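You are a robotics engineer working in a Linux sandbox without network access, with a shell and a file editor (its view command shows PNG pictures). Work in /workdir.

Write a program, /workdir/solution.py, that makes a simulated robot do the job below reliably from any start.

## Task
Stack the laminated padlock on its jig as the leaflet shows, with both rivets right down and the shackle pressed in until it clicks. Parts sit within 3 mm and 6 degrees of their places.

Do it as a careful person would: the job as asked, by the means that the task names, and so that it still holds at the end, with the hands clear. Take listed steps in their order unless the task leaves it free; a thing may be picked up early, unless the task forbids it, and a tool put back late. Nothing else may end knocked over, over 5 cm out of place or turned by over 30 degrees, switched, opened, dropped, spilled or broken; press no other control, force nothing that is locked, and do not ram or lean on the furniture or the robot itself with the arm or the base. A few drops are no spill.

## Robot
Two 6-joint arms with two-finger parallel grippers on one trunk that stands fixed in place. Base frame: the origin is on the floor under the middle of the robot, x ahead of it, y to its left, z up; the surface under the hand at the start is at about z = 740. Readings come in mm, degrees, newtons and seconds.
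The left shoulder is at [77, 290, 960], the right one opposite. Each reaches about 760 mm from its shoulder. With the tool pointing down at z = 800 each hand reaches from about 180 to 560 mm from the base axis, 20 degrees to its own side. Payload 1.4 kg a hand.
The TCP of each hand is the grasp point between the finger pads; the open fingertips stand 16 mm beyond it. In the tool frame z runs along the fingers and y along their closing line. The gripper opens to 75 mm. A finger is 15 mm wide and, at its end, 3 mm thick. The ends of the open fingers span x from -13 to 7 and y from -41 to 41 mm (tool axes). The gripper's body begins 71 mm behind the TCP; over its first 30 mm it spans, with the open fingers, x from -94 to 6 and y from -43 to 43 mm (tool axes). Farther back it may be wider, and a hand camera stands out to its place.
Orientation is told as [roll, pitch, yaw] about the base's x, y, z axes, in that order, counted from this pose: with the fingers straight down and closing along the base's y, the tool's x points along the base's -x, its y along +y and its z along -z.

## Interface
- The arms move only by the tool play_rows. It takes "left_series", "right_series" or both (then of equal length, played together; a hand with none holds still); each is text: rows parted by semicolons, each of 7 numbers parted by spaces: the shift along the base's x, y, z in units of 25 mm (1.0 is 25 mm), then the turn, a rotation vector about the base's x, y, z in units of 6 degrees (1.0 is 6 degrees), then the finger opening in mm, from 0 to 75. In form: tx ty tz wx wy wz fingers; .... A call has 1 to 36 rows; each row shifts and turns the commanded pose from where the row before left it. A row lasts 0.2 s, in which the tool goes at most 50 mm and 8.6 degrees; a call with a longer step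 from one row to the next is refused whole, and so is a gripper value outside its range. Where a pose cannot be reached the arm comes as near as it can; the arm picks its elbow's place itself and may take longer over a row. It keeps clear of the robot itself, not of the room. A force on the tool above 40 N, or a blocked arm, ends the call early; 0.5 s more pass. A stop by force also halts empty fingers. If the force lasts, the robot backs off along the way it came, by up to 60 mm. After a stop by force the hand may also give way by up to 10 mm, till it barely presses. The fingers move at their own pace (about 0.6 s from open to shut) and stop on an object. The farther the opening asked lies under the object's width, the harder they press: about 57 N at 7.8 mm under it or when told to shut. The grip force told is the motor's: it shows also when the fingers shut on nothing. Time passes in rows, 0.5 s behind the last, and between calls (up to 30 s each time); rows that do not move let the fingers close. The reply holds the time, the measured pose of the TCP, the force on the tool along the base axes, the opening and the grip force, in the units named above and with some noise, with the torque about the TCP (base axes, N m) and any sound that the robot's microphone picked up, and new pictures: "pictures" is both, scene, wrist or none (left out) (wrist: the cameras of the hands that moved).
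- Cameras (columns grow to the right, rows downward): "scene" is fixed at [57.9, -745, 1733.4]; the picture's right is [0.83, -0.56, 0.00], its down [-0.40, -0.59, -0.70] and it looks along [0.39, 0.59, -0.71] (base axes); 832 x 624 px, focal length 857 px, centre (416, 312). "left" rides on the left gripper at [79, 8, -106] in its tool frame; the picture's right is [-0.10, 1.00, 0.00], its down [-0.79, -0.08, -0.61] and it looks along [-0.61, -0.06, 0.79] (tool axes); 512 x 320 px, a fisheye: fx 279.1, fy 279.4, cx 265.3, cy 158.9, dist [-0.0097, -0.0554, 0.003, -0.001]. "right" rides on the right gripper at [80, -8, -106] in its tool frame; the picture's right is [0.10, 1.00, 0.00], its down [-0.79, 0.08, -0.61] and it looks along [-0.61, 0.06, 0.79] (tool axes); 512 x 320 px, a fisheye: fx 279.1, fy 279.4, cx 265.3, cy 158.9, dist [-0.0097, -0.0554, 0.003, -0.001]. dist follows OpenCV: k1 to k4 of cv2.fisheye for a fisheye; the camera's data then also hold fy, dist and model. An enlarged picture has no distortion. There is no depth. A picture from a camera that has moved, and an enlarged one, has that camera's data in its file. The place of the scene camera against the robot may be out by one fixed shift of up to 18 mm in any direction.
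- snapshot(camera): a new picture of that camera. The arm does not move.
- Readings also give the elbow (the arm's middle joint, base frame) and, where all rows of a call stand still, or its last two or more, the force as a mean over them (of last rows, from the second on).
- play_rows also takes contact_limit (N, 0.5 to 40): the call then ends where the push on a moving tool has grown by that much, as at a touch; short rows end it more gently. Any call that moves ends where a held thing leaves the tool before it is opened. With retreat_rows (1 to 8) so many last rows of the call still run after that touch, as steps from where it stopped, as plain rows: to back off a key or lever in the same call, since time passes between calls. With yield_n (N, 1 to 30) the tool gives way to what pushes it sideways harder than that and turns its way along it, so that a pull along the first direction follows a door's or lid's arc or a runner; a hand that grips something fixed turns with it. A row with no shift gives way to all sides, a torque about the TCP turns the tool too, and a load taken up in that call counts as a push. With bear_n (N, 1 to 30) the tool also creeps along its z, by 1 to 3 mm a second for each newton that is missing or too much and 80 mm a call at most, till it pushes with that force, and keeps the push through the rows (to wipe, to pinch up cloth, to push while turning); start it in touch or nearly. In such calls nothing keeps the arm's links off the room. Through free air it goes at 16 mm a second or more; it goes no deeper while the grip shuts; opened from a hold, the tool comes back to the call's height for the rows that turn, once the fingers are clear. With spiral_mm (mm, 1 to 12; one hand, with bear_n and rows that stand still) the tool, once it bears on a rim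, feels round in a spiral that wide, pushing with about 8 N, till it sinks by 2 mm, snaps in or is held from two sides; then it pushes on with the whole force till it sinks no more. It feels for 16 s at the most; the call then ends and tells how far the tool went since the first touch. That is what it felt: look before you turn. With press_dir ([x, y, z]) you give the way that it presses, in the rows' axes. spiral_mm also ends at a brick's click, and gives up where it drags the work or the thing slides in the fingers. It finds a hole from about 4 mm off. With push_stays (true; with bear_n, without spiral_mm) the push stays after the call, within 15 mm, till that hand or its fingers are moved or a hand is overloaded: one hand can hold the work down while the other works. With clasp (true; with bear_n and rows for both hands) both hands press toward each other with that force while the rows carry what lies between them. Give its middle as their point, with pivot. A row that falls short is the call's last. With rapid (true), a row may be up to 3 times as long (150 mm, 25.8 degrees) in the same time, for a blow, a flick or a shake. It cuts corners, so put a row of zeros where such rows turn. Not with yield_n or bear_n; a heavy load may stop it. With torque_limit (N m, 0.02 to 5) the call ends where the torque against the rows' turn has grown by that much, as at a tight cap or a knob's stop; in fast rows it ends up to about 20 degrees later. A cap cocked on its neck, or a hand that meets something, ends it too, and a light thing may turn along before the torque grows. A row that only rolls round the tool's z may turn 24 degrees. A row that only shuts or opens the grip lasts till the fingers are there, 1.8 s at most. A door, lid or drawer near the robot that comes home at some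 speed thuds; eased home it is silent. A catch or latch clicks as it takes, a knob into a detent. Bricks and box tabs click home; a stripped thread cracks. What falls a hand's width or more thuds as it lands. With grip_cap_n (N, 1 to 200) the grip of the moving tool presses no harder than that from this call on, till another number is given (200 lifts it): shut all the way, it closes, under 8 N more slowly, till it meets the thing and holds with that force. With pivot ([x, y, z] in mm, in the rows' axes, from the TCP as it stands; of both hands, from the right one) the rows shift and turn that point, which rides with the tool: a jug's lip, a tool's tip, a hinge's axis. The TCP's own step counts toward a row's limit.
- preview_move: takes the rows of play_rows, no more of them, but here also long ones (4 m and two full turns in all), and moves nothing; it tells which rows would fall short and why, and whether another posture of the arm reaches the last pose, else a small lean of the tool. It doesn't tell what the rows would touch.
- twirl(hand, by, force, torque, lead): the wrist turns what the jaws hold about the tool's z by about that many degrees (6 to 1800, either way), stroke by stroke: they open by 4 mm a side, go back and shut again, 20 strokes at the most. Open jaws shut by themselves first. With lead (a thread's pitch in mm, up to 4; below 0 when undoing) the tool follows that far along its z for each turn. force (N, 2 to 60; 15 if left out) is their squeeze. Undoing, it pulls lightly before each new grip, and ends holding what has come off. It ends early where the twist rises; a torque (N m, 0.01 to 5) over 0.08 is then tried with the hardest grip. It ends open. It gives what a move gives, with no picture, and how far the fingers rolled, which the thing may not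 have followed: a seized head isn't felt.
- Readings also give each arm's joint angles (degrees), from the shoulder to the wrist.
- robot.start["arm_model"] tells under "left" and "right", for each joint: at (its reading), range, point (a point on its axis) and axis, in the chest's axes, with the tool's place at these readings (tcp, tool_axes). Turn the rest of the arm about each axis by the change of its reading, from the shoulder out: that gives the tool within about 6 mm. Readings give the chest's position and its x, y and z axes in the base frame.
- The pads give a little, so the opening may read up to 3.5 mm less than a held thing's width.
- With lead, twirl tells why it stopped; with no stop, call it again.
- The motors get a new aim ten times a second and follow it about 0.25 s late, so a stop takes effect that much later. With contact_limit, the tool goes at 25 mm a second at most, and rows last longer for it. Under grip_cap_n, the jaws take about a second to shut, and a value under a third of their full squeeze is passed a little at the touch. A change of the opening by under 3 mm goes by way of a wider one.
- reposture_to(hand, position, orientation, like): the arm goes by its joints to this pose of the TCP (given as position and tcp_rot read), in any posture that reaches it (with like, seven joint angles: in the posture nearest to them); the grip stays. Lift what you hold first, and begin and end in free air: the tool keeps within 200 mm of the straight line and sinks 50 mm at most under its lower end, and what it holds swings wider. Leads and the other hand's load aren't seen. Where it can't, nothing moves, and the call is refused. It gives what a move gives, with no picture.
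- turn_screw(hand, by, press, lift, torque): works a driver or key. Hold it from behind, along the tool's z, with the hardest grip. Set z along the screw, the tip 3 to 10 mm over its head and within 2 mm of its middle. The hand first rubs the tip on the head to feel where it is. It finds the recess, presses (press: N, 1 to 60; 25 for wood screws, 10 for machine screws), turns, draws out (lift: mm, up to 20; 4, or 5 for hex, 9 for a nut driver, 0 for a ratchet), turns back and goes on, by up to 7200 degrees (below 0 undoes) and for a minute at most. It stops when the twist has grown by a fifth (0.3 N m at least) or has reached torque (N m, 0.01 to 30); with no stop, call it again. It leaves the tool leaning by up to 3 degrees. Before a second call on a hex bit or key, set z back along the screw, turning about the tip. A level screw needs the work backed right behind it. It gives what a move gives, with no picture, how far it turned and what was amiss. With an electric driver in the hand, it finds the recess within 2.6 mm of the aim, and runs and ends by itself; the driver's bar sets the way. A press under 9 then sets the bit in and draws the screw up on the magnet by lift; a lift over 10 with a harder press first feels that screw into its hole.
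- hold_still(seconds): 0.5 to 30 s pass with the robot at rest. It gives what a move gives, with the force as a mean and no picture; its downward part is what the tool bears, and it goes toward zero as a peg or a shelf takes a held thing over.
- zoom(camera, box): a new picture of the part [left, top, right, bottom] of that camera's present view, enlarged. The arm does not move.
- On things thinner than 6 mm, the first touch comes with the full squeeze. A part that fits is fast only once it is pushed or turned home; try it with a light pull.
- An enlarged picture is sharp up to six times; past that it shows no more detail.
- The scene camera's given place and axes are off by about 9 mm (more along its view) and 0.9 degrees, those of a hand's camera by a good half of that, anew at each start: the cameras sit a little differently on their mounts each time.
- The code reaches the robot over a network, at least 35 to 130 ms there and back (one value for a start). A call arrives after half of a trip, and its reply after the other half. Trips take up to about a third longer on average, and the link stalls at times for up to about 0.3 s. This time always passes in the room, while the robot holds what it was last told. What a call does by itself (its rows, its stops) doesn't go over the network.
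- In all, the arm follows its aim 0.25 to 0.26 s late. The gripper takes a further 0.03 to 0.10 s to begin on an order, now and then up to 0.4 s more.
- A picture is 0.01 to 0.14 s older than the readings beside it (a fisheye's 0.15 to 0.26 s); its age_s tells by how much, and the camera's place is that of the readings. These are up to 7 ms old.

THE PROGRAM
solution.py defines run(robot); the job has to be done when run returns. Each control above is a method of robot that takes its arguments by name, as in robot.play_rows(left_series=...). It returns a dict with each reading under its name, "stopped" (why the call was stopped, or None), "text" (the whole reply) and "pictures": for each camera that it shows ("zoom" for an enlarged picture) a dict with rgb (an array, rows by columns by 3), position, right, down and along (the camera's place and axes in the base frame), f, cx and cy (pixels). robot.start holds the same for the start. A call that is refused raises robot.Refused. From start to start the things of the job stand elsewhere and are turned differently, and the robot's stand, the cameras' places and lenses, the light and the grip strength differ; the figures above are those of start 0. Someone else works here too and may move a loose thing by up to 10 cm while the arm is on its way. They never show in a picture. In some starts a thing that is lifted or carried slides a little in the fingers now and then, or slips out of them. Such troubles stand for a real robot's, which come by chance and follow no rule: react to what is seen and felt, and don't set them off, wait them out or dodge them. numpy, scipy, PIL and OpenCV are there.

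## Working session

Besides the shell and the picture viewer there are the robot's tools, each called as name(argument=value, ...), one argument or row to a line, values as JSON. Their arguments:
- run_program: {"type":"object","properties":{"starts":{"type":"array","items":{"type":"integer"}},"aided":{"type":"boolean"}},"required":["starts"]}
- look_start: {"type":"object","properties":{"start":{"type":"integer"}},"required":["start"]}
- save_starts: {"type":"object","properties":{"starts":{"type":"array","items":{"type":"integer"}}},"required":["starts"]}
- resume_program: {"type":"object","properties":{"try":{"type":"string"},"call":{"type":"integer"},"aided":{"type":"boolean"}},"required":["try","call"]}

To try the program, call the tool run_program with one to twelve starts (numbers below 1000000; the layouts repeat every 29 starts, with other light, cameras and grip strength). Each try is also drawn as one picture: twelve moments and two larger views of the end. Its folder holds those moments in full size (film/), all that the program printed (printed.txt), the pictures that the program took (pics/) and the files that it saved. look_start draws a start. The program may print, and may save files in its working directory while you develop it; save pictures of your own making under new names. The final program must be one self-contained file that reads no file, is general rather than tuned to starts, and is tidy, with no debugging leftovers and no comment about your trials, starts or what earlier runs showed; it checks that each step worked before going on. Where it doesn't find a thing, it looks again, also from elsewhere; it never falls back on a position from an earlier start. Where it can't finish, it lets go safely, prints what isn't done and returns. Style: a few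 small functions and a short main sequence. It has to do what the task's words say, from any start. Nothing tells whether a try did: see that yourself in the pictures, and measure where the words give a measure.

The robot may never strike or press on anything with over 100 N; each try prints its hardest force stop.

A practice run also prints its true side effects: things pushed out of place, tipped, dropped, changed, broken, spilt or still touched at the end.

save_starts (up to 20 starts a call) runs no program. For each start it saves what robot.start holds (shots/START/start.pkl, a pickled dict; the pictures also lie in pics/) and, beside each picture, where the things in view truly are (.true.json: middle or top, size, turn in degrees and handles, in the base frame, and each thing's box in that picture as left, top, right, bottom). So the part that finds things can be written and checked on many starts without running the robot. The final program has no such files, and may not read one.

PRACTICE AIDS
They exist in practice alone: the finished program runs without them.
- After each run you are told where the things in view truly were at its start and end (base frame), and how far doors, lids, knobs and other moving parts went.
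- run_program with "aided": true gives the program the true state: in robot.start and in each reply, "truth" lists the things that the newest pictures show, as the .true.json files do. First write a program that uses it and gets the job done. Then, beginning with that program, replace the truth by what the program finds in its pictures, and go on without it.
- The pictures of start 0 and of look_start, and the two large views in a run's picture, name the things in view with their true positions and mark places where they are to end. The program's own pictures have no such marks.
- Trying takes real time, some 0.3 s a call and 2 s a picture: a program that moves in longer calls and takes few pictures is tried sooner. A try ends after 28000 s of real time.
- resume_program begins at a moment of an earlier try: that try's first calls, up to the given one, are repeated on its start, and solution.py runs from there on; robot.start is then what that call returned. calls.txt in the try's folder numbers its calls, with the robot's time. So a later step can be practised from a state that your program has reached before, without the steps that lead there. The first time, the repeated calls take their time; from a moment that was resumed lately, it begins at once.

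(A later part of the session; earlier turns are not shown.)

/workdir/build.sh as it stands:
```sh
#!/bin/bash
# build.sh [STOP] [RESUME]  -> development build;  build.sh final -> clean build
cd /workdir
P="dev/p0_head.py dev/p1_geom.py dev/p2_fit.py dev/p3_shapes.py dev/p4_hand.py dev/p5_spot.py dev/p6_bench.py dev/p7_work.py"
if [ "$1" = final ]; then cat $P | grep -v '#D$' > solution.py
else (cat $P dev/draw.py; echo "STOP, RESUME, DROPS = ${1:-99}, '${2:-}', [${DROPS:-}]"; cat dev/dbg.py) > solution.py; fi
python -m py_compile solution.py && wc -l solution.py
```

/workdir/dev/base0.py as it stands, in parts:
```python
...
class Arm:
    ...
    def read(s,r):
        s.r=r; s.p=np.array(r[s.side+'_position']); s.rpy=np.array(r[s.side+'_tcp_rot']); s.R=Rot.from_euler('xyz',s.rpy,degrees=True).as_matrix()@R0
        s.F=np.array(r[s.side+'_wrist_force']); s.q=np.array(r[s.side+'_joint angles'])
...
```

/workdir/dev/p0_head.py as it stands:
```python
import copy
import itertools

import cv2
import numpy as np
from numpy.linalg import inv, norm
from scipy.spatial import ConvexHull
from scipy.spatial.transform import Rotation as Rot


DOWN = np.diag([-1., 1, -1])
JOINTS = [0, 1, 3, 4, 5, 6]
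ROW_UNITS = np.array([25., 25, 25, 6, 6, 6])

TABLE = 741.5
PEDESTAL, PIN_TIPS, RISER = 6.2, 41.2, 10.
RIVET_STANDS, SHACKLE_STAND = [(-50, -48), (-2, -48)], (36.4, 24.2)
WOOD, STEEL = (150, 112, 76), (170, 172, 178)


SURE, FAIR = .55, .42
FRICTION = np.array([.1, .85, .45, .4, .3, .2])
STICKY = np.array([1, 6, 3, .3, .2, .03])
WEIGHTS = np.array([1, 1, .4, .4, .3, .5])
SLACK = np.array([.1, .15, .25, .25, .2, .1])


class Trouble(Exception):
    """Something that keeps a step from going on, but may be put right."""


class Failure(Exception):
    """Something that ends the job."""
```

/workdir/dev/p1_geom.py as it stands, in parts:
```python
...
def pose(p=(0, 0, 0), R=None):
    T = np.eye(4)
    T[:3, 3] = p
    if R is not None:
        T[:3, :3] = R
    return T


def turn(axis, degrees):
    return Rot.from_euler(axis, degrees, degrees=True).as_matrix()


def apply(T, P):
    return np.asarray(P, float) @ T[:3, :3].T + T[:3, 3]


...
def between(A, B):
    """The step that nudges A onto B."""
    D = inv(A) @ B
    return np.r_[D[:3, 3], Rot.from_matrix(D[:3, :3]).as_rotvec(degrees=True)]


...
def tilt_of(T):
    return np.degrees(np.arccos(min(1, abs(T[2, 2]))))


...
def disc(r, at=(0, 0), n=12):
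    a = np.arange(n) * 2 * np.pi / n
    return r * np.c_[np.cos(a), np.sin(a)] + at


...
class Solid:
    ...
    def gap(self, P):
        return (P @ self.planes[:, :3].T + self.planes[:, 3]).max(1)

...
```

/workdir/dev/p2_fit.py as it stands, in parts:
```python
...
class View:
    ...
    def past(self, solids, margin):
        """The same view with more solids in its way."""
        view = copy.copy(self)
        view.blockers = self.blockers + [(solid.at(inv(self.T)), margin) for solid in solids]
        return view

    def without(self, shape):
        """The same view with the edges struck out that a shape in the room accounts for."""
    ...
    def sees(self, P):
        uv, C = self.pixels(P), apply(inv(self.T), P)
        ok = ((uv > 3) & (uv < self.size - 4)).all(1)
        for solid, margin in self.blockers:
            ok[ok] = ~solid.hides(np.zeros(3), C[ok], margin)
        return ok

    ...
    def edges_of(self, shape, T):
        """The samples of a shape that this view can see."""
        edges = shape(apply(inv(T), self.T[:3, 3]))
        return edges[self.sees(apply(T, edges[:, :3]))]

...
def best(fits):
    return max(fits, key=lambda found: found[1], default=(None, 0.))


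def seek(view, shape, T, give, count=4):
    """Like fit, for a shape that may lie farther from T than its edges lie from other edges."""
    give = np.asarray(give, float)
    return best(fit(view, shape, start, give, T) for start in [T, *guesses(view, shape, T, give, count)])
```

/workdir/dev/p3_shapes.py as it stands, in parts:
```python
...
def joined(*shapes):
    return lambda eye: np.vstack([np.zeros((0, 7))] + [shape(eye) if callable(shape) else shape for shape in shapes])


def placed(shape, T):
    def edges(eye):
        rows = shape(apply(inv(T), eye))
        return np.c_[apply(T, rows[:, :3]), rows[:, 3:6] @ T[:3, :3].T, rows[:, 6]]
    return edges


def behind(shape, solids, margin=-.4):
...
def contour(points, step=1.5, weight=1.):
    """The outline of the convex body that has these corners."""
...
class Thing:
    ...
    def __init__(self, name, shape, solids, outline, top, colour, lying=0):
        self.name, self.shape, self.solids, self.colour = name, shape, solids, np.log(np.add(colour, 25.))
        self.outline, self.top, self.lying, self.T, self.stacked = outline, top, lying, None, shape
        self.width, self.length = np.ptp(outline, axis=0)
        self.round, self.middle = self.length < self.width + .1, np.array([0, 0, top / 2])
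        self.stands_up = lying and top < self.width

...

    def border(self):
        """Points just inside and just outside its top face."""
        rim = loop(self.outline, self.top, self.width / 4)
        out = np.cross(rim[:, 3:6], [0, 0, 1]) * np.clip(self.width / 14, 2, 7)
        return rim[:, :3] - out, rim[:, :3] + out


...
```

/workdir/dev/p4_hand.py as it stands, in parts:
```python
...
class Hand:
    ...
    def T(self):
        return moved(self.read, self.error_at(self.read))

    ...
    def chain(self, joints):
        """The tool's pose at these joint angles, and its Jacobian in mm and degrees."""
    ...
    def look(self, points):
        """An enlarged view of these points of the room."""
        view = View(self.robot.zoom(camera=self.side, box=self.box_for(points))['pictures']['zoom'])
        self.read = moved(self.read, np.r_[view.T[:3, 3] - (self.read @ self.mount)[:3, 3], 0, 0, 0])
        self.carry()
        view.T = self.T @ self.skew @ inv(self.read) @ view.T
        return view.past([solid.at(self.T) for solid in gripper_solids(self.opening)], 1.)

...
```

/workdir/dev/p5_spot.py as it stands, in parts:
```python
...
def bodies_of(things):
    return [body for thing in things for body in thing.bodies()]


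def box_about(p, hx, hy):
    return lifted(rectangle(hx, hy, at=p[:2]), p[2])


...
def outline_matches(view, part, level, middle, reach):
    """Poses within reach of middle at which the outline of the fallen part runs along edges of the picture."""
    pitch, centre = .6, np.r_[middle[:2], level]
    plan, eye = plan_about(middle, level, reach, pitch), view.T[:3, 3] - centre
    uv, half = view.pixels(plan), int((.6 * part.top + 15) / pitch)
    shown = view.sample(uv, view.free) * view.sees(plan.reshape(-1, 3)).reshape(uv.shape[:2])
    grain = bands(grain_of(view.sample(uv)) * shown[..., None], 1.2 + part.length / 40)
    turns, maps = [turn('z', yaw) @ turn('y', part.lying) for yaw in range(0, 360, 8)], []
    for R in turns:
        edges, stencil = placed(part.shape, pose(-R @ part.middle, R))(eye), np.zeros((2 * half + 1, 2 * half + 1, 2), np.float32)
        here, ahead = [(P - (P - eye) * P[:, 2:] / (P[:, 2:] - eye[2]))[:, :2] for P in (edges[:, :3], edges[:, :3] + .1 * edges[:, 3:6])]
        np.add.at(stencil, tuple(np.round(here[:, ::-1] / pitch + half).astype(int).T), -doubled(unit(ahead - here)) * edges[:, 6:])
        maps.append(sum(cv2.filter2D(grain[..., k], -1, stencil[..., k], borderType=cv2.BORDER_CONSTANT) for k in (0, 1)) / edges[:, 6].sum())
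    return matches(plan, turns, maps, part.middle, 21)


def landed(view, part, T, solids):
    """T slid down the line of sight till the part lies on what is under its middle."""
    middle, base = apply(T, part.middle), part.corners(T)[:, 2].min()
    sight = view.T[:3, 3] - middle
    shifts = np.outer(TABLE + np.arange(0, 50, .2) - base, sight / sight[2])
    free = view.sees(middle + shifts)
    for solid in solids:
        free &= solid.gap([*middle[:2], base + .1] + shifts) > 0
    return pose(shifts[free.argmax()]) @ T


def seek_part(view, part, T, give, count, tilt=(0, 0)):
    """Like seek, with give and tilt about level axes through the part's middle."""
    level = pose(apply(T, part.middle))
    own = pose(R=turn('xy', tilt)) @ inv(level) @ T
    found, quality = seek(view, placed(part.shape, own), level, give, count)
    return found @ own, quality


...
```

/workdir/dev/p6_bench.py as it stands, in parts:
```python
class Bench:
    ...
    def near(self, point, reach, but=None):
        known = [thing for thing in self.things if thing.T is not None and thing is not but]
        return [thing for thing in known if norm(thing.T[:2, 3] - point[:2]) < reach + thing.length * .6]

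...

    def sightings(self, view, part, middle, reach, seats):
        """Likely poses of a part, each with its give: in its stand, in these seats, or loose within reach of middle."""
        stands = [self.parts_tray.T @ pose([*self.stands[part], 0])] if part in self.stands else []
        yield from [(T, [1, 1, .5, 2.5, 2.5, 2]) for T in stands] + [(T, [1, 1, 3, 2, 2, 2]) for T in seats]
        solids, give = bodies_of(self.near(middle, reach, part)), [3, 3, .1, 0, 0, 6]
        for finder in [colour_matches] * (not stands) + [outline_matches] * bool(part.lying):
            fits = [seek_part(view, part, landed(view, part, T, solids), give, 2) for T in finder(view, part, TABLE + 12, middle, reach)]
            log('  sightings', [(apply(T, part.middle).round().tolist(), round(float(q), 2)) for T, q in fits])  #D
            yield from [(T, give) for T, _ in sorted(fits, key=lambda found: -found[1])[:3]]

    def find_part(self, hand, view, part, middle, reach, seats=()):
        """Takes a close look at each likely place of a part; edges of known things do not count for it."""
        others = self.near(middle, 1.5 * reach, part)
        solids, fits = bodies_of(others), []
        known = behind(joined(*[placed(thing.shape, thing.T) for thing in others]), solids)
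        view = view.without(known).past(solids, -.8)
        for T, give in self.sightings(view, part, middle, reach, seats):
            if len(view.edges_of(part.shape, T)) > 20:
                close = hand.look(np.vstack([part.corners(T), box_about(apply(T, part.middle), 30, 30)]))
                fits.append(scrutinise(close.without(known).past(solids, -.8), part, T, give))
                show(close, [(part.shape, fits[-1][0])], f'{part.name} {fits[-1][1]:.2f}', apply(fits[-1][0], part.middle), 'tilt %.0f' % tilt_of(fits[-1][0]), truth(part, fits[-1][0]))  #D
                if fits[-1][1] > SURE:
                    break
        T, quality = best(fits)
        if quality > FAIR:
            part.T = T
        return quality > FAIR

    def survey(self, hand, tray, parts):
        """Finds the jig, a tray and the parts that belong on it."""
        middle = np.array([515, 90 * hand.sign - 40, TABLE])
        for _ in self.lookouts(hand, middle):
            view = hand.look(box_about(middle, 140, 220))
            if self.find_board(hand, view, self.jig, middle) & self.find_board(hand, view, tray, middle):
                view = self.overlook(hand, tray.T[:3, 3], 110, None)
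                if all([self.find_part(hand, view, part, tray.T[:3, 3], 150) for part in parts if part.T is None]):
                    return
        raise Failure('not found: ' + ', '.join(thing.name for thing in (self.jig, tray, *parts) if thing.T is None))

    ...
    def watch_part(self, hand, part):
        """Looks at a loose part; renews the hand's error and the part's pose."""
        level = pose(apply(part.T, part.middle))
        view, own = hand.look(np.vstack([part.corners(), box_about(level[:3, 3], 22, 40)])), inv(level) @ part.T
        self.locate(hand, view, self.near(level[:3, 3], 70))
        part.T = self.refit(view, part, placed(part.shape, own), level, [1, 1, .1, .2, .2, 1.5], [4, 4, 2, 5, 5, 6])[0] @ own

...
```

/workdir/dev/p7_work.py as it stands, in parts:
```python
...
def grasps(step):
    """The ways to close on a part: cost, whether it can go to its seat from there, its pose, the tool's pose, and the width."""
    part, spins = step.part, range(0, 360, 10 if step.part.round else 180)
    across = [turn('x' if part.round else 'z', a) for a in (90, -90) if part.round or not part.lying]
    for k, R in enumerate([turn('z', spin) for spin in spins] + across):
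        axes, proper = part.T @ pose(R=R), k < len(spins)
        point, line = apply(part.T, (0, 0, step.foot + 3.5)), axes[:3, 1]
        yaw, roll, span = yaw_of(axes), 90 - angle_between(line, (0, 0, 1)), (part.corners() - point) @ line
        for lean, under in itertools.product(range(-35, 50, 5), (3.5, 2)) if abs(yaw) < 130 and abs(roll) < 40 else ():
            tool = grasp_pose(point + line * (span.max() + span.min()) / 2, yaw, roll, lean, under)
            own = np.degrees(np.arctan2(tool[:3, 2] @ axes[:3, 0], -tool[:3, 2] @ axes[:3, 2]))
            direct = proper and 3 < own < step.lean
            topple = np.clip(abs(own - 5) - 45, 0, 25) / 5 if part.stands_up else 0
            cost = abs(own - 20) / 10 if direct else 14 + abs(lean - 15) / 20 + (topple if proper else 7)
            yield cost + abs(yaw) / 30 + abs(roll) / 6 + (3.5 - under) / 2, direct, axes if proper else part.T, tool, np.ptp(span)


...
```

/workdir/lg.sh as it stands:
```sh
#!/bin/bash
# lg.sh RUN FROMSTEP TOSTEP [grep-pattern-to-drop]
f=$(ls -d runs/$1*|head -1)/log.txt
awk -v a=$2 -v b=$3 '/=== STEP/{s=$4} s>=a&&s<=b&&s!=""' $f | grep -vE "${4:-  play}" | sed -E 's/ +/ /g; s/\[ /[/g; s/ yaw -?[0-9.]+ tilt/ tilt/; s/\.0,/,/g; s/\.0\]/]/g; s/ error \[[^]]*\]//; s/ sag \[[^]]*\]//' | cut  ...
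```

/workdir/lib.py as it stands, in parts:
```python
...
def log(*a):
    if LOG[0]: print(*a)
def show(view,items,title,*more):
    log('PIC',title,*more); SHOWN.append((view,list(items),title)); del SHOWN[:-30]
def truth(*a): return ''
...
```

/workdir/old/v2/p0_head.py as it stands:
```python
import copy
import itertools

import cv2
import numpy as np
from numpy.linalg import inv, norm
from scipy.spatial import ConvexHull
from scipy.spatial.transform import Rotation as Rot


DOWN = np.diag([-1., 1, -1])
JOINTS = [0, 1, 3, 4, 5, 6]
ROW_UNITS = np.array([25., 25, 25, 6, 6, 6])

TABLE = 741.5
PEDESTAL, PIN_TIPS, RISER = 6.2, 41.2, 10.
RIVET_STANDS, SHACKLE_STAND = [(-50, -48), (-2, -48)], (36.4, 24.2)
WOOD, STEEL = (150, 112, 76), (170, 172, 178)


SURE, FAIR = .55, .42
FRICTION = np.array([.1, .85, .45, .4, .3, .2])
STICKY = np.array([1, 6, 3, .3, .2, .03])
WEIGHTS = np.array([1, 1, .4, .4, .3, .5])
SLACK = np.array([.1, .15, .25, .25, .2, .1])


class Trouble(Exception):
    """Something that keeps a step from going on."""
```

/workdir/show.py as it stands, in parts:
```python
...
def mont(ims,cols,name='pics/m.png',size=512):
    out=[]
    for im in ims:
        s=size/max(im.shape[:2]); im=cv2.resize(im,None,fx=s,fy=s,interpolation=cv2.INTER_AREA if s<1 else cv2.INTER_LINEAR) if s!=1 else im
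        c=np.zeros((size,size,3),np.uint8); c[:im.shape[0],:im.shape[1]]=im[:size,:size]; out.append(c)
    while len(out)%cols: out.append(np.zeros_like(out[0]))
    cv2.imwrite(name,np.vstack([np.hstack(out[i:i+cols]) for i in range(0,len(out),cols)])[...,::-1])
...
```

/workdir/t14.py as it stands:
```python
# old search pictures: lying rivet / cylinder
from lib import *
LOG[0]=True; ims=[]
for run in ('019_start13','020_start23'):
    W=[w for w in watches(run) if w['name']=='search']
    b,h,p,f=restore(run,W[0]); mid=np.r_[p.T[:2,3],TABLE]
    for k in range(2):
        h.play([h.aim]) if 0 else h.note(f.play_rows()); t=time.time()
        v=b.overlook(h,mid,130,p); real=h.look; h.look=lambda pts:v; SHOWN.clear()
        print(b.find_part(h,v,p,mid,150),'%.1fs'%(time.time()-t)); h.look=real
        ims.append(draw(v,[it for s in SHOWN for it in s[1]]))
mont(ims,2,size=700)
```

View /workdir/pics/m.png

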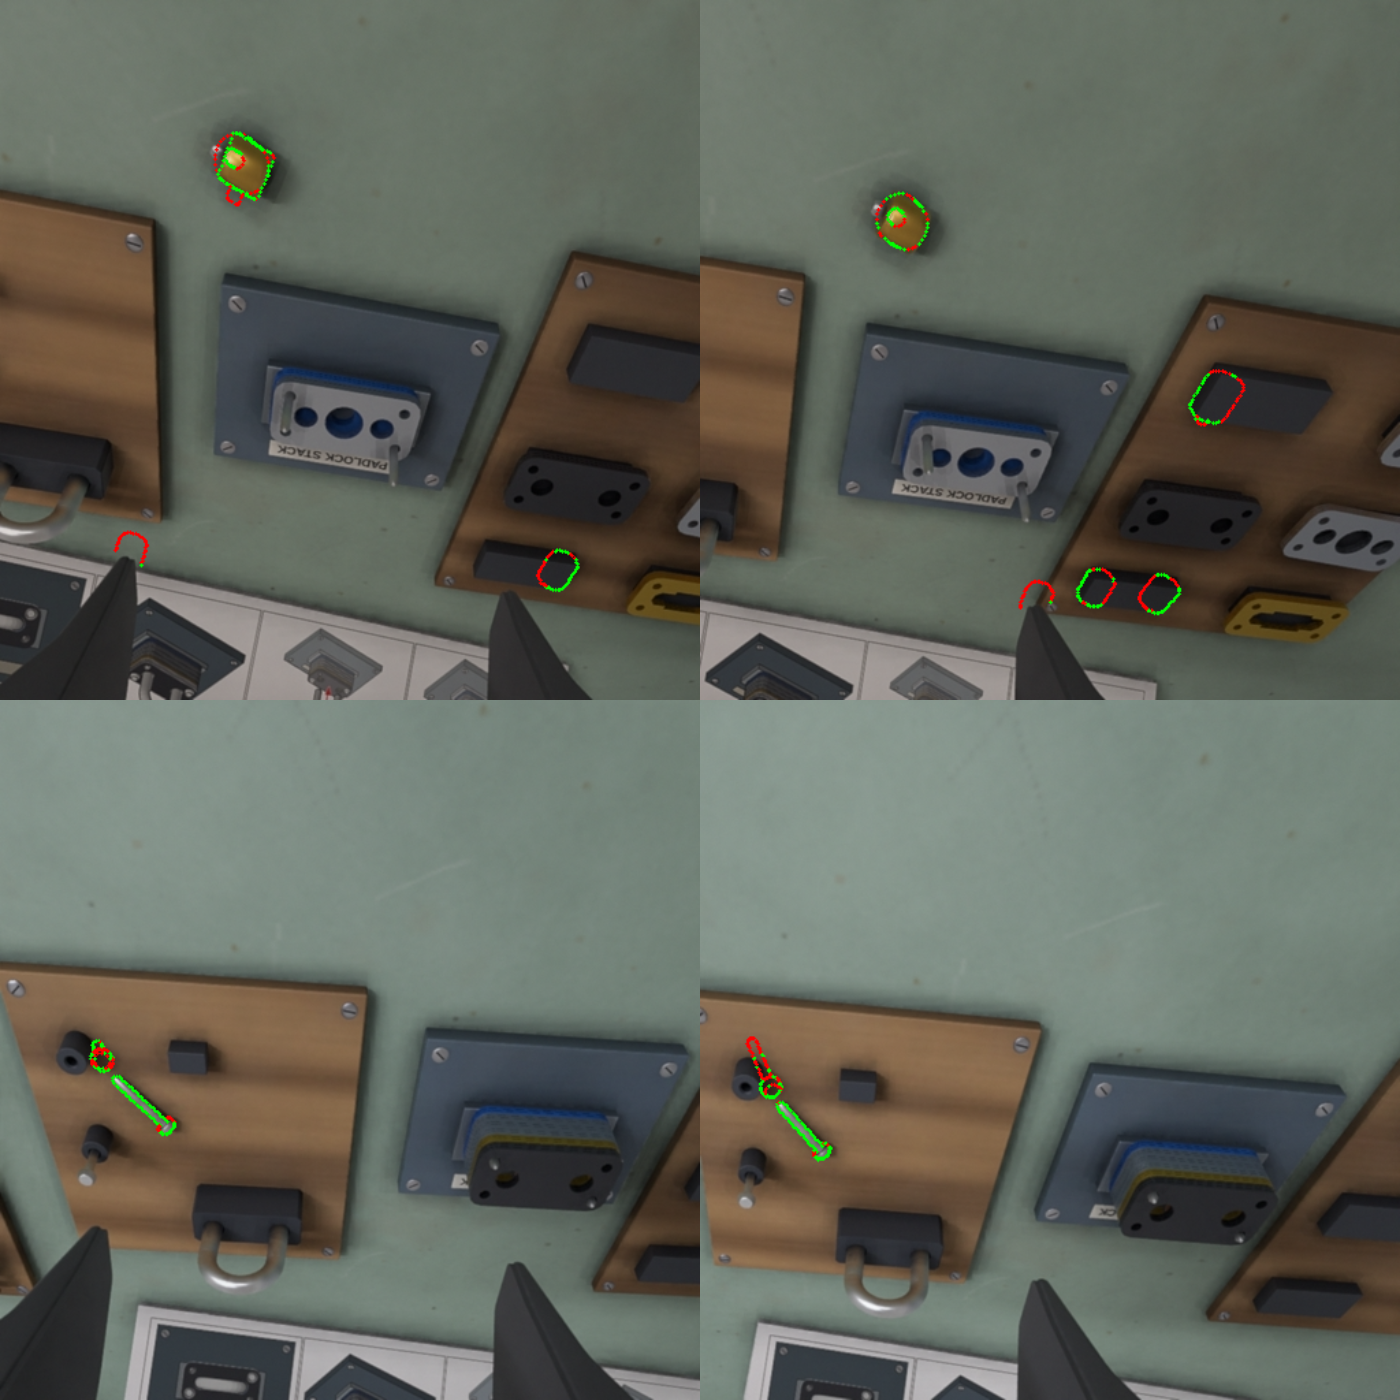

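```bash
cd /workdir; python - <<'EOF'
p='/workdir/dev/p5_spot.py'; s=open(p).read()
i=s.index('def seek_part(')
s=s[:i]+'''def seek_part(view, part, T, give, count, R=np.eye(3)):
    """Like seek, with give about level axes through the part's middle; it starts turned by R about these."""
    level = pose(apply(T, part.middle))
    own = pose(R=R) @ inv(level) @ T
    found, quality = seek(view, placed(part.shape, own), level, give, count)
    return found @ own, quality


def scrutinise(view, part, T, give):
    """The part's pose near T; a squat one may stand or lie any way. It is taken for tilted only if that fits clearly better."""
    turns = [R @ T[:3, :3].T for R in [np.eye(3), *part.fallen(20)]] if part.squat else [np.eye(3)]
    plain = best(seek_part(view, part, T, give, 2, R) for R in turns)
    tilted, quality = best(seek_part(view, part, plain[0], [4, 4, 6, 10, 10, 10], 2, turn('xy', tilt)) for tilt in [(0, 0), *disc(22, n=6)])
    log('  scrutinise', part.name, '%.2f' % plain[1], between(T, plain[0]), '%.2f' % quality, between(plain[0], tilted))  #D
    return best([plain, (tilted, quality - .05)])
'''
s=s.replace("[turn('z', yaw) @ turn('y', part.lying) for yaw in range(0, 360, 8)], []","part.fallen(8), []")
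open(p,'w').write(s)
p='/workdir/dev/p3_shapes.py'; s=open(p).read()
s=s.replace("self.stands_up = lying and top < self.width","self.squat = lying and top < self.width")
s=s.replace('''    def border(self):''','''    def fallen(self, step):
        """The turns in which it may lie, so many degrees apart."""
        return [turn('z', yaw) @ turn('y', self.lying) for yaw in range(0, 360, step)]

    def border(self):''')
open(p,'w').write(s)
p='/workdir/dev/p7_work.py'; s=open(p).read()
s=s.replace("stands_up","squat")
open(p,'w').write(s)
p='/workdir/dev/p6_bench.py'; s=open(p).read()
s=s.replace("known = behind(joined(*[placed(thing.shape, thing.T) for thing in others]), solids)","known = behind(joined(*[placed(thing.shape, thing.T) for thing in others], *[contour(solid.corners) for solid in solids]), solids)")
open(p,'w').write(s)
EOF
cat >> t14.py <<'EOF'
others=b.near(mid,200,p); solids=bodies_of(others)
known = behind(joined(*[placed(thing.shape, thing.T) for thing in others], *[contour(solid.corners) for solid in solids]), solids)
w=v.without(known); ims[-1]=(w.rgb*(.4+.6*w.free[...,None])).astype(np.uint8); mont([ims[0],ims[-1]],2,size=700)
EOF
OMP_NUM_THREADS=1 python t14.py | grep -E 'PIC|True|False|sight' | cut -c1-250 | sed -E 's/ +/ /g'
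```

```text
PIC overlook
 sightings [([405.0, -88.0, 749.0], 0.42), ([616.0, -153.0, 749.0], 0.02), ([599.0, 63.0, 755.0], 0.02)]
PIC lock cylinder 0.64 [408.45 -89.47 744.4 ] tilt 87 
True 3.1s
PIC overlook
 sightings [([405.0, -88.0, 749.0], 0.26), ([602.0, 18.0, 749.0], 0.01)]
PIC lock cylinder 0.61 [409.12 -88.64 742.59] tilt 85 
True 3.0s
PIC overlook
PIC rivet 0.18 [ 474.67 -234.67 757.84] tilt 27 
 sightings [([504.0, -222.0, 751.0], 0.64), ([496.0, -228.0, 751.0], 0.39)]
PIC rivet 0.64 [ 503.98 -221.67 751.24] tilt 86 
True 5.7s
PIC overlook
PIC rivet 0.18 [ 468.67 -239.86 757.3 ] tilt 23 
 sightings [([504.0, -222.0, 751.0], 0.68), ([496.0, -228.0, 751.0], 0.34), ([505.0, -243.0, 751.0], 0.24)]
PIC rivet 0.68 [ 503.89 -221.68 751.24] tilt 86 
True 5.7s
```

View /workdir/pics/m.png

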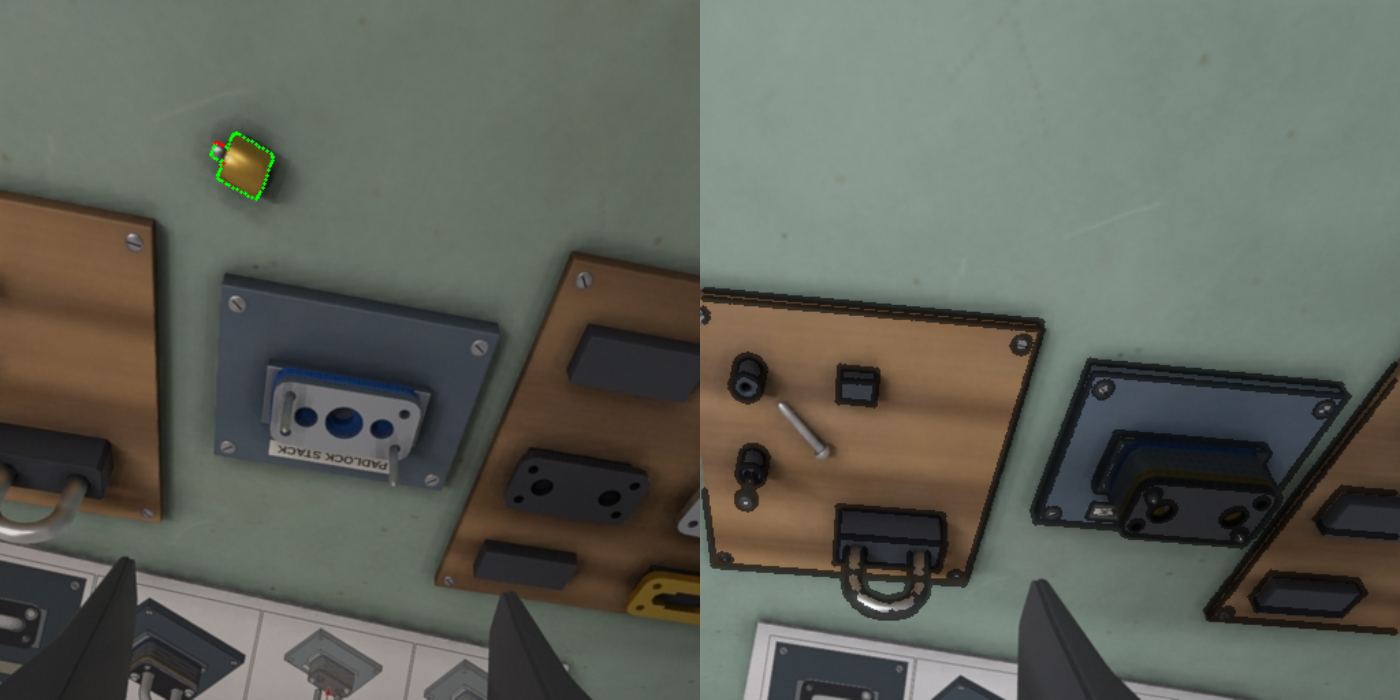

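```bash
cd /workdir; python - <<'EOF'
p='/workdir/dev/p5_spot.py'; s=open(p).read()
a=s.index('def landed('); b=s.index('def seek_part(')
s=s[:a]+'''def landed(view, part, T, solids):
    """T slid along the line of sight till the part's lowest side lies on what is under it."""
    middle, corners = apply(T, part.middle), part.corners(T)
    base, sight = corners[:, 2].min(), view.T[:3, 3] - middle
    foot = [*corners[corners[:, 2] < base + .7, :2].mean(0), base + .1]
    shifts = np.outer(TABLE + np.arange(0, 50, .2) - base, sight / sight[2])
    free = view.sees(middle + shifts)
    for solid in solids:
        free &= solid.gap(foot + shifts) > 0
    return pose(shifts[free.argmax()]) @ T


'''+s[b:]
i=s.index('def scrutinise(')
s=s[:i]+'''def scrutinise(view, part, T, solids):
    """The pose of a loose part near T; a squat one may stand or lie any way. It counts as tilted only if that fits clearly better."""
    turns = [R @ T[:3, :3].T for R in [np.eye(3), *part.fallen(20)]] if part.squat else [np.eye(3)]
    plain = best(seek_part(view, part, T, LEVEL, 2, R) for R in turns)
    free = best(seek_part(view, part, plain[0], [4, 4, 4, 10, 10, 10], 2, turn('xy', tilt)) for tilt in [(0, 0), *disc(22, n=6)])
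    borne = seek_part(view, part, landed(view, part, free[0], solids), [1, 1, .1, 2, 2, 2], 0)
    log('  scrutinise', part.name, '%.2f' % plain[1], apply(plain[0], part.middle), 'borne %.2f' % borne[1], apply(borne[0], part.middle), '%.0f' % tilt_of(borne[0]), 'free %.2f' % free[1], apply(free[0], part.middle), '%.0f' % tilt_of(free[0]))  #D
    return best([plain, (borne[0], borne[1] - .04), (free[0], free[1] - .1 if free[0][2, 3] > borne[0][2, 3] else 0)])
'''
open(p,'w').write(s)
p='/workdir/dev/p0_head.py'; s=open(p).read()
s=s.replace("SURE, FAIR = .55, .42\n","SURE, FAIR = .55, .42\nLEVEL = [3, 3, .1, 0, 0, 6]\n")
open(p,'w').write(s)
p='/workdir/dev/p6_bench.py'; s=open(p).read()
a=s.index('    def sightings('); b=s.index('    def survey(')
s=s[:a]+'''    def find_part(self, hand, view, part, middle, reach, seats=()):
        """Takes a close look at a part's stand, at these seats, and wherever it may lie loose within reach of middle."""
        others = self.near(middle, 1.5 * reach, part)
        solids, fits = bodies_of(others), []
        known = behind(joined(*[placed(thing.shape, thing.T) for thing in others], *[contour(solid.corners) for solid in solids]), solids)
        view = view.without(known).past(solids, -.8)
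        stands = [self.parts_tray.T @ pose([*self.stands[part], 0])] if part in self.stands else []
        held = [(T, [1, 1, .5, 2.5, 2.5, 2]) for T in stands] + [(T, [1, 1, 3, 2, 2, 2]) for T in seats]
        for T, give in itertools.chain(held, ((T, None) for T in sightings(view, part, middle, reach, solids))):
            if len(view.edges_of(part.shape, T)) > 20:
                close = hand.look(np.vstack([part.corners(T), box_about(apply(T, part.middle), 30, 30)])).without(known).past(solids, -.8)
                fits.append(seek(close, part.shape, T, give) if give else scrutinise(close, part, T, solids))
                show(close, [(part.shape, fits[-1][0])], f'{part.name} {fits[-1][1]:.2f}', apply(fits[-1][0], part.middle), 'tilt %.0f' % tilt_of(fits[-1][0]), truth(part, fits[-1][0]))  #D
                if fits[-1][1] > SURE:
                    break
        T, quality = best(fits)
        if quality > FAIR:
            part.T = T
        return quality > FAIR

'''+s[b:]
s=s.replace("[1, 1, .1, .2, .2, 1.5], [4, 4, 2, 5, 5, 6])[0] @ own","[1, 1, .1, .2, .2, 1.5], [4, 4, 1, 5, 5, 6])[0] @ own")
open(p,'w').write(s)
p='/workdir/dev/p5_spot.py'; s=open(p).read()
s=s.replace('''def scrutinise(''','''def sightings(view, part, middle, reach, solids):
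    """The likeliest poses of a part that lies loose within reach of middle."""
    for finder in [colour_matches] * (part.top < 20) + [outline_matches] * (part.lying > 0):
        fits = [seek_part(view, part, landed(view, part, T, solids), LEVEL, 2) for T in finder(view, part, TABLE + 12, middle, reach)]
        log('  sightings', [(apply(T, part.middle).round().tolist(), round(float(q), 2)) for T, q in fits])  #D
        yield from [T for T, quality in sorted(fits, key=lambda found: -found[1])[:3] if quality > .15]


def scrutinise(''')
open(p,'w').write(s)
EOF
OMP_NUM_THREADS=1 python t14.py | grep -E 'PIC|True|False|scru' | cut -c1-250 | sed -E 's/ +/ /g'; DROPS=9,11,12 ./build.sh
```

```text
PIC overlook
 scrutinise lock cylinder 0.62 [406.73 -88.97 749. ] borne 0.64 [406.63 -88.89 749.43] 89 free 0.68 [407.42 -89.14 747.12] 88
PIC lock cylinder 0.62 [406.73 -88.97 749. ] tilt 90 
True 3.6s
PIC overlook
 scrutinise lock cylinder 0.51 [406.58 -88.88 749. ] borne 0.57 [405.43 -88.94 751.33] 68 free 0.63 [407.11 -88.69 747.51] 68
PIC lock cylinder 0.53 [405.43 -88.94 751.33] tilt 68 
 scrutinise lock cylinder 0.50 [406.61 -89.35 749.4 ] borne 0.57 [405.45 -88.95 751.33] 68 free 0.63 [407.03 -88.74 747.77] 68
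PIC lock cylinder 0.53 [405.45 -88.95 751.33] tilt 68 
 scrutinise lock cylinder 0.31 [454.55 55.57 765. ] borne 0.31 [453.78 54.94 766.08] 87 free 0.31 [454.51 55.68 764.83] 87
PIC lock cylinder 0.31 [454.55 55.57 765. ] tilt 90 
 scrutinise lock cylinder 0.21 [ 438.68 -127.47 756. ] borne 0.21 [ 438.33 -127.54 756.22] 87 free 0.21 [ 438.58 -127.54 756.08] 87
PIC lock cylinder 0.21 [ 438.68 -127.47 756. ] tilt 90 
True 13.7s
PIC overlook
PIC rivet 0.10 [ 477.17 -246.12 764.99] tilt 0 
 scrutinise rivet 0.64 [ 503.98 -221.67 751.24] borne 0.63 [ 502.32 -220.2 754.58] 81 free 0.66 [ 504.82 -220.94 751.38] 81
PIC rivet 0.64 [ 503.98 -221.67 751.24] tilt 86 
True 5.2s
PIC overlook
PIC rivet 0.10 [ 477.56 -246.26 765.02] tilt 1 
 scrutinise rivet 0.68 [ 503.89 -221.68 751.24] borne 0.70 [ 503.26 -221.16 752.83] 87 free 0.70 [ 504.33 -221.16 751.48] 87
PIC rivet 0.68 [ 503.89 -221.68 751.24] tilt 86 
True 5.5s
1349 solution.py
```

run_program(
  starts=[9,19],
  aided=true,
)

```text
start 9: the program ran to its end; ended at 928 s after 714 calls; force stops 0; side effects: none; picture: runs/021_start9/film.png
truly, at the start (base frame, mm): keyhole plate middle [463.0, 64.0, 760.0], turned -87.0 degrees; core plate middle [462.0, 166.0, 760.0], turned -90.0 degrees; core plate middle [589.0, 65.0, 760.0], turned -84.0 degrees; core plate middle [526.0, 166.0, 760.0], turned -90.0 degrees; latch plate middle [589.0, 149.0, 760.0], turned -89.0 degrees; shackle plate middle [526.0, 70.0, 760.0], turned -90.0 degrees; lock cylinder middle [520.0, -188.0, 758.0], turned -98.0 degrees; locking bar middle [481.0, -188.0, 755.0], turned -88.0 degrees; rivet middle [476.0, -255.0, 765.0], turned -90.0 degrees; rivet middle [524.0, -255.0, 765.0], turned -90.0 degrees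; shackle middle [562.0, -184.0, 780.0], turned -90.0 degrees; lock case middle [458.0, -384.0, 761.0], turned -86.0 degrees; dead bolt middle [536.0, -374.0, 757.0], turned -90.0 degrees
truly, at the end (base frame, mm): keyhole plate middle [506.0, -47.0, 758.0], turned -90.0 degrees; core plate middle [506.0, -47.0, 768.0], turned -90.0 degrees; core plate middle [506.0, -47.0, 773.0], turned -90.0 degrees; core plate middle [506.0, -47.0, 763.0], turned -90.0 degrees; latch plate middle [506.0, -47.0, 778.0], turned -90.0 degrees; shackle plate middle [506.0, -47.0, 783.0], turned -90.0 degrees; locking bar middle [506.0, -46.0, 778.0], turned -92.0 degrees; rivet middle [436.0, -39.0, 743.0], turned -91.0 degrees; shackle middle [629.0, -122.0, 745.0], turned 50.0 degrees; lock case middle [458.0, -384.0, 761.0], turned -86.0 degrees; dead bolt middle [536.0, -374.0, 757.0], turned -90.0 degrees; bolt keep middle [536.0, -458.0, 758.0], turned -90.0 degrees; cover plate middle [608.0, -384.0, 759.0], turned -90.0 degrees
Trying again: dropped on purpose.
Trying again: dropped on purpose.
Trying again: the rivet is not seen where it should be.
Trying again: the rivet is not seen where it should be.
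Trying again: the rivet is not seen where it should be.
Trying again: dropped on purpose.
Trying again: the shackle cannot be gripped where it is.
Trying again: the shackle cannot be gripped where it is.
Trying again: the shackle cannot be gripped where it is.
Trying again: the shackle cannot be gripped where it is.
Trying again: the shackle cannot be gripped where it is.
Trying again: the shackle cannot be gripped where it is.
Trying again: the shackle cannot be gripped where it is.
Trying again: the shackle cannot be gripped where it is.
Trying again: the shackle cannot be gripped where it is.
Trying again: the shackle cannot be gripped where it is.
Trying again: the shackle cannot be gripped where it is.
Stopped: the shackle could not be fitted. Not fitted: shackle

start 19: the program ran to its end; ended at 1030 s after 869 calls; force stops 0; side effects: none; picture: runs/021_start19/film.png
truly, at the start (base frame, mm): keyhole plate middle [462.0, 70.0, 760.0], turned -90.0 degrees; core plate middle [462.0, 166.0, 760.0], turned -90.0 degrees; core plate middle [587.0, 79.0, 760.0], turned -87.0 degrees; core plate middle [526.0, 166.0, 760.0], turned -90.0 degrees; latch plate middle [590.0, 166.0, 760.0], turned -90.0 degrees; shackle plate middle [526.0, 70.0, 760.0], turned -90.0 degrees; lock cylinder middle [523.0, -212.0, 758.0], turned -104.0 degrees; locking bar middle [569.0, -246.0, 750.0], turned -66.0 degrees; rivet middle [476.0, -255.0, 765.0], turned -90.0 degrees; rivet middle [524.0, -255.0, 765.0], turned -90.0 degrees; shackle middle [562.0, -184.0, 780.0], turned -90.0 degrees; lock case middle [458.0, -384.0, 761.0], turned -86.0 degrees; dead bolt middle [536.0, -374.0, 757.0], turned -90.0 degrees; bolt keep middle [536.0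, -458.0, 758.0], turned -90.0 degrees; cover plate middle [608.0, -384.0, 759.0], turned -90.0 degrees
truly, at the end (base frame, mm): keyhole plate middle [506.0, -47.0, 758.0], turned -90.0 degrees; core plate middle [506.0, -47.0, 768.0], turned -90.0 degrees; core plate middle [506.0, -47.0, 763.0], turned -90.0 degrees; core plate middle [506.0, -47.0, 773.0], turned -90.0 degrees; latch plate middle [506.0, -47.0, 778.0], turned -90.0 degrees; shackle plate middle [506.0, -48.0, 784.0], turned -90.0 degrees; lock cylinder middle [506.0, -47.0, 771.0], turned -105.0 degrees; locking bar middle [506.0, -48.0, 778.0], turned -91.0 degrees; rivet middle [496.0, -22.0, 773.0], turned -53.0 degrees; rivet middle [515.0, -72.0, 773.0], turned -91.0 degrees; shackle middle [506.0, -48.0, 793.0], turned -90.0 degrees; lock case middle [458.0, -384.0, 761.0], turned -86.0 degrees; dead bolt middle [536.0, -374.0, 757.0], turned -90.0 degrees; bolt keep middle [536.0, -458.0, 758.0], turned -90.0 degrees; cover plate middle [608.0, -384.0, 759.0], turned -90.0 degrees
Trying again: dropped on purpose.
Trying again: dropped on purpose.
Trying again: the rivet was not gripped.
Trying again: the rivet is not seen where it should be.
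Trying again: the rivet is not seen where it should be.
Trying again: dropped on purpose.
```

```bash
cd /workdir; ./lg.sh 021_start9 8 8 '  play| settle| locate| refit|overlook' | cut -c1-200 | head -120
```

```text
[384] === STEP 8 cpu 82 t 467.9 427.2
[384] plan rivet right direct cost 0.2 own lean 20 tool [20.00 -0.15 -3.82] open 19.1 foot 29.0
[388] PIC 127 rivet at [-28.31 -207.84 -2.62 -0.16 0.14 -9.68] TRUE [524, -255, 765] tilt 0 z [748, 782]
[391] PIC 128 rivet at [-28.31 -207.86 -2.61 -0.17 0.13 -9.66] TRUE [524, -255, 765] tilt 0 z [748, 782]
[394] PIC 129 rivet at [-28.31 -207.88 -2.61 -0.19 0.14 -9.65] TRUE [524, -255, 765] tilt 0 z [748, 782]
[400] PIC 130 rivet at [-28.29 -207.89 -2.61 -0.20 0.14 -9.63] TRUE [524, -255, 765] tilt 0 z [748, 782]
[406] gripped 7.1 [-0.19 1.47 0.26 0.15 1.18 0.07]
[411] SABOTAGE rivet
[411] TROUBLE dropped on purpose
[418] PIC 132 rivet 0.05 [513.44 -261.09 765.00] tilt 0 TRUE [524, -255, 765] tilt 0 z [748, 782]
[418] sightings [([655, -369, 745], 0.56), ([522, -200, 751], 0.57), ([527, -349, 745], 0.5), ([643, -387, 745], 0.31), ([466, -351, 745], 0.38), ([558, -354, 745], 0.45)
[419] scrutinise rivet 0.60 [522.02 -200.05 751.24] borne 0.61 [521.50 -200.06 752.01] 90 free 0.61 [522.41 -199.76 750.76] 89
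[419] PIC 133 rivet 0.60 [522.02 -200.05 751.24] tilt 86 TRUE [491, -195, 751] tilt 86 z [744, 758]
[419] plan rivet right rough cost 16.5 own lean 79 tool [15.00 0.00 76.49] open 19.2 foot 28.3
[422] PIC 135 rivet at [-19.06 -164.26 -0.55 -52.50 73.97 56.31] TRUE [491, -195, 751] tilt 86 z [744, 758]
[425] PIC 136 rivet at [-19.05 -164.31 -0.55 -52.53 73.94 56.35] TRUE [491, -195, 751] tilt 86 z [744, 758]
[431] PIC 137 rivet at [-19.06 -164.34 -0.54 -52.56 73.93 56.38] TRUE [491, -195, 751] tilt 86 z [744, 758]
[437] PIC 138 rivet at [-19.06 -164.35 -0.54 -52.55 73.93 56.37] TRUE [491, -195, 751] tilt 86 z [744, 758]
[443] gripped 7.2 [-2.20 -0.88 -1.44 -3.20 1.42 0.80]
[444] lay down rivet cost 9.2 [12.00 0.00 100.00] part tilt 88
[452] sightings [([352, -145, 745], 0.52), ([475, -119, 745], 0.34), ([472, -154, 749], 0.28), ([363, -135, 745], 0.33), ([508, -302, 745], 0.21), ([488, -137, 745], 0.26
[453] scrutinise rivet 0.59 [351.79 -148.09 744.64] borne 0.61 [351.63 -148.10 744.94] 88 free 0.64 [352.74 -147.80 742.95] 88
[453] PIC 141 rivet 0.59 [351.79 -148.09 744.64] tilt 86 TRUE [327, -126, 743] tilt 86 z [736, 750]
[453] plan rivet right direct cost 6.5 own lean 51 tool [-35.00 0.00 100.57] open 19.2 foot 24.3
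[456] PIC 143 rivet at [-176.11 -95.98 -7.15 -69.57 64.20 74.61] TRUE [327, -126, 743] tilt 86 z [736, 750]
[462] PIC 144 rivet at [-176.06 -95.96 -7.15 -69.68 64.11 74.73] TRUE [327, -126, 743] tilt 86 z [736, 750]
[468] PIC 145 rivet at [-175.90 -95.88 -7.94 -67.96 62.18 76.11] TRUE [327, -126, 743] tilt 86 z [736, 750]
[474] PIC 146 rivet at [-175.91 -95.88 -7.94 -67.94 62.19 76.09] TRUE [327, -126, 743] tilt 86 z [736, 750]
[480] gripped 6.8 [8.87 -5.26 -17.93 0.55 2.93 -0.99]
[483] PIC 148 rivet at [-18.02 15.12 39.87 -0.58 0.83 -3.10] TRUE [465, -29, 809] tilt 8 z [792, 826]
[483] TROUBLE the rivet is not seen where it should be
[487] PIC 150 rivet at [-12.30 25.99 56.44 -0.07 -0.01 0.16] TRUE [470, -19, 825] tilt 9 z [808, 843]
[487] TROUBLE the rivet is not seen where it should be
[488] lay down rivet cost 12.9 [-30.00 0.00 100.00] part tilt 78
[498] PIC 153 rivet 0.04 [513.59 -260.72 765.01] tilt 0 TRUE [524, -255, 765] tilt 0 z [748, 782]
[498] sightings [([351, -150, 745], 0.52), ([506, -151, 751], 0.36), ([509, -116, 745], 0.32), ([363, -137, 745], 0.33), ([336, -140, 745], 0.36), ([475, -119, 745], 0.29
[499] scrutinise rivet 0.59 [349.76 -150.61 744.64] borne 0.59 [349.65 -150.55 744.83] 84 free 0.63 [350.83 -150.23 742.80] 84
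[499] PIC 154 rivet 0.59 [349.76 -150.61 744.64] tilt 86 TRUE [325, -128, 743] tilt 86 z [737, 749]
[499] plan rivet right direct cost 6.2 own lean 51 tool [-35.00 -0.00 92.59] open 19.2 foot 24.3
[502] PIC 156 rivet at [-180.76 -98.33 -7.15 -63.98 67.79 68.61] TRUE [325, -128, 743] tilt 86 z [737, 749]
[508] PIC 157 rivet at [-180.75 -98.33 -7.15 -64.00 67.77 68.64] TRUE [325, -128, 743] tilt 86 z [737, 749]
[514] PIC 158 rivet at [-180.75 -98.33 -7.15 -64.00 67.76 68.64] TRUE [325, -128, 743] tilt 86 z [737, 749]
[520] PIC 159 rivet at [-180.75 -98.33 -7.15 -64.01 67.76 68.65] TRUE [325, -128, 743] tilt 86 z [737, 749]
[526] gripped 6.8 [11.04 -2.43 -16.09 0.39 2.11 -1.26]
[529] PIC 161 rivet at [-16.35 17.30 42.75 1.28 -0.23 -3.47] TRUE [468, -28, 811] tilt 3 z [794, 828]
[529] TROUBLE the rivet is not seen where it should be
[533] PIC 163 rivet at [-16.42 27.19 54.74 -1.12 4.49 0.06] TRUE [471, -21, 825] tilt 2 z [808, 842]
[534] feed 0 gap 14.2 [-1.27 -2.18 -44.17 -0.73 0.32 -0.33] lag [1.05 1.89 -2.21]
[535] feed 1 gap 13.0 [-0.75 -0.21 -42.98 -0.36 0.23 -0.44] lag [1.23 1.34 0.04]
[536] feed 2 gap 12.9 [-0.99 0.54 -42.88 -0.13 0.45 -0.12] lag [1.70 0.81 3.25]
[537] feed 3 gap 8.0 [-0.33 0.45 -37.95 0.06 0.26 -0.06] lag [1.76 0.65 1.77]
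[539] PIC 164 rivet at [-10.72 23.13 43.00 -0.06 -0.08 -0.40] TRUE [477, -26, 812] tilt 6 z [794, 829]
[539] feed 4 gap 6.8 [0.13 2.16 -36.80 0.05 0.09 0.49] lag [1.78 0.73 3.48]
[540] feed 5 gap 2.5 [0.21 2.54 -32.47 0.19 -0.11 0.47] lag [1.69 -0.88 1.18]
[542] PIC 165 rivet at [-9.61 23.02 37.91 -0.17 0.33 -0.29] TRUE [476, -26, 807] tilt 6 z [790, 824]
[542] feed 6 gap 1.7 [-0.98 2.16 -31.71 0.21 -0.31 0.39] lag [1.13 -2.07 1.61]
[543] feed 7 gap 2.3 [-2.09 -1.40 -32.29 -0.36 0.06 0.24] lag [3.08 -0.42 2.63]
[545] PIC 166 rivet at [-8.84 26.43 38.81 0.17 -0.16 -0.19] TRUE [477, -22, 808] tilt 7 z [790, 825]
[545] feed 8 gap 2.6 [-1.40 -1.32 -32.61 -0.19 0.14 0.29] lag [3.77 0.52 3.37]
[546] feed 9 gap -1.6 [1.16 1.61 -28.39 0.26 -0.05 0.07] lag [2.06 -0.96 -0.15]
[548] PIC 167 rivet at [-13.06 24.79 34.31 -0.18 -0.07 -0.01] TRUE [474, -24, 803] tilt 6 z [786, 820]
[548] feed 10 gap -1.9 [2.63 0.75 -28.11 0.17 0.09 0.11] lag [1.37 -1.48 2.09]
[549] feed 11 gap -6.7 [2.38 0.66 -23.34 0.30 -0.11 0.08] lag [0.34 -1.72 0.45]
[551] release at [0.82 0.49 -0.34 0.30 -0.20 0.05]
[555] PIC 168 rivet at [-10.42 25.41 1.02 -3.36 -1.66 0.09] TRUE [436, -39, 743] tilt 86 z [737, 749]
[555] seated [-0.05 0.15 -5.18 -3.36 -1.65 -0.01]
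[557] PIC 169 rivet at [-10.29 25.01 6.46 0.08 0.02 0.10] TRUE [436, -39, 743] tilt 86 z [737, 749]
[557] seated [0.08 -0.25 0.26 0.08 0.02 -0.00]
```

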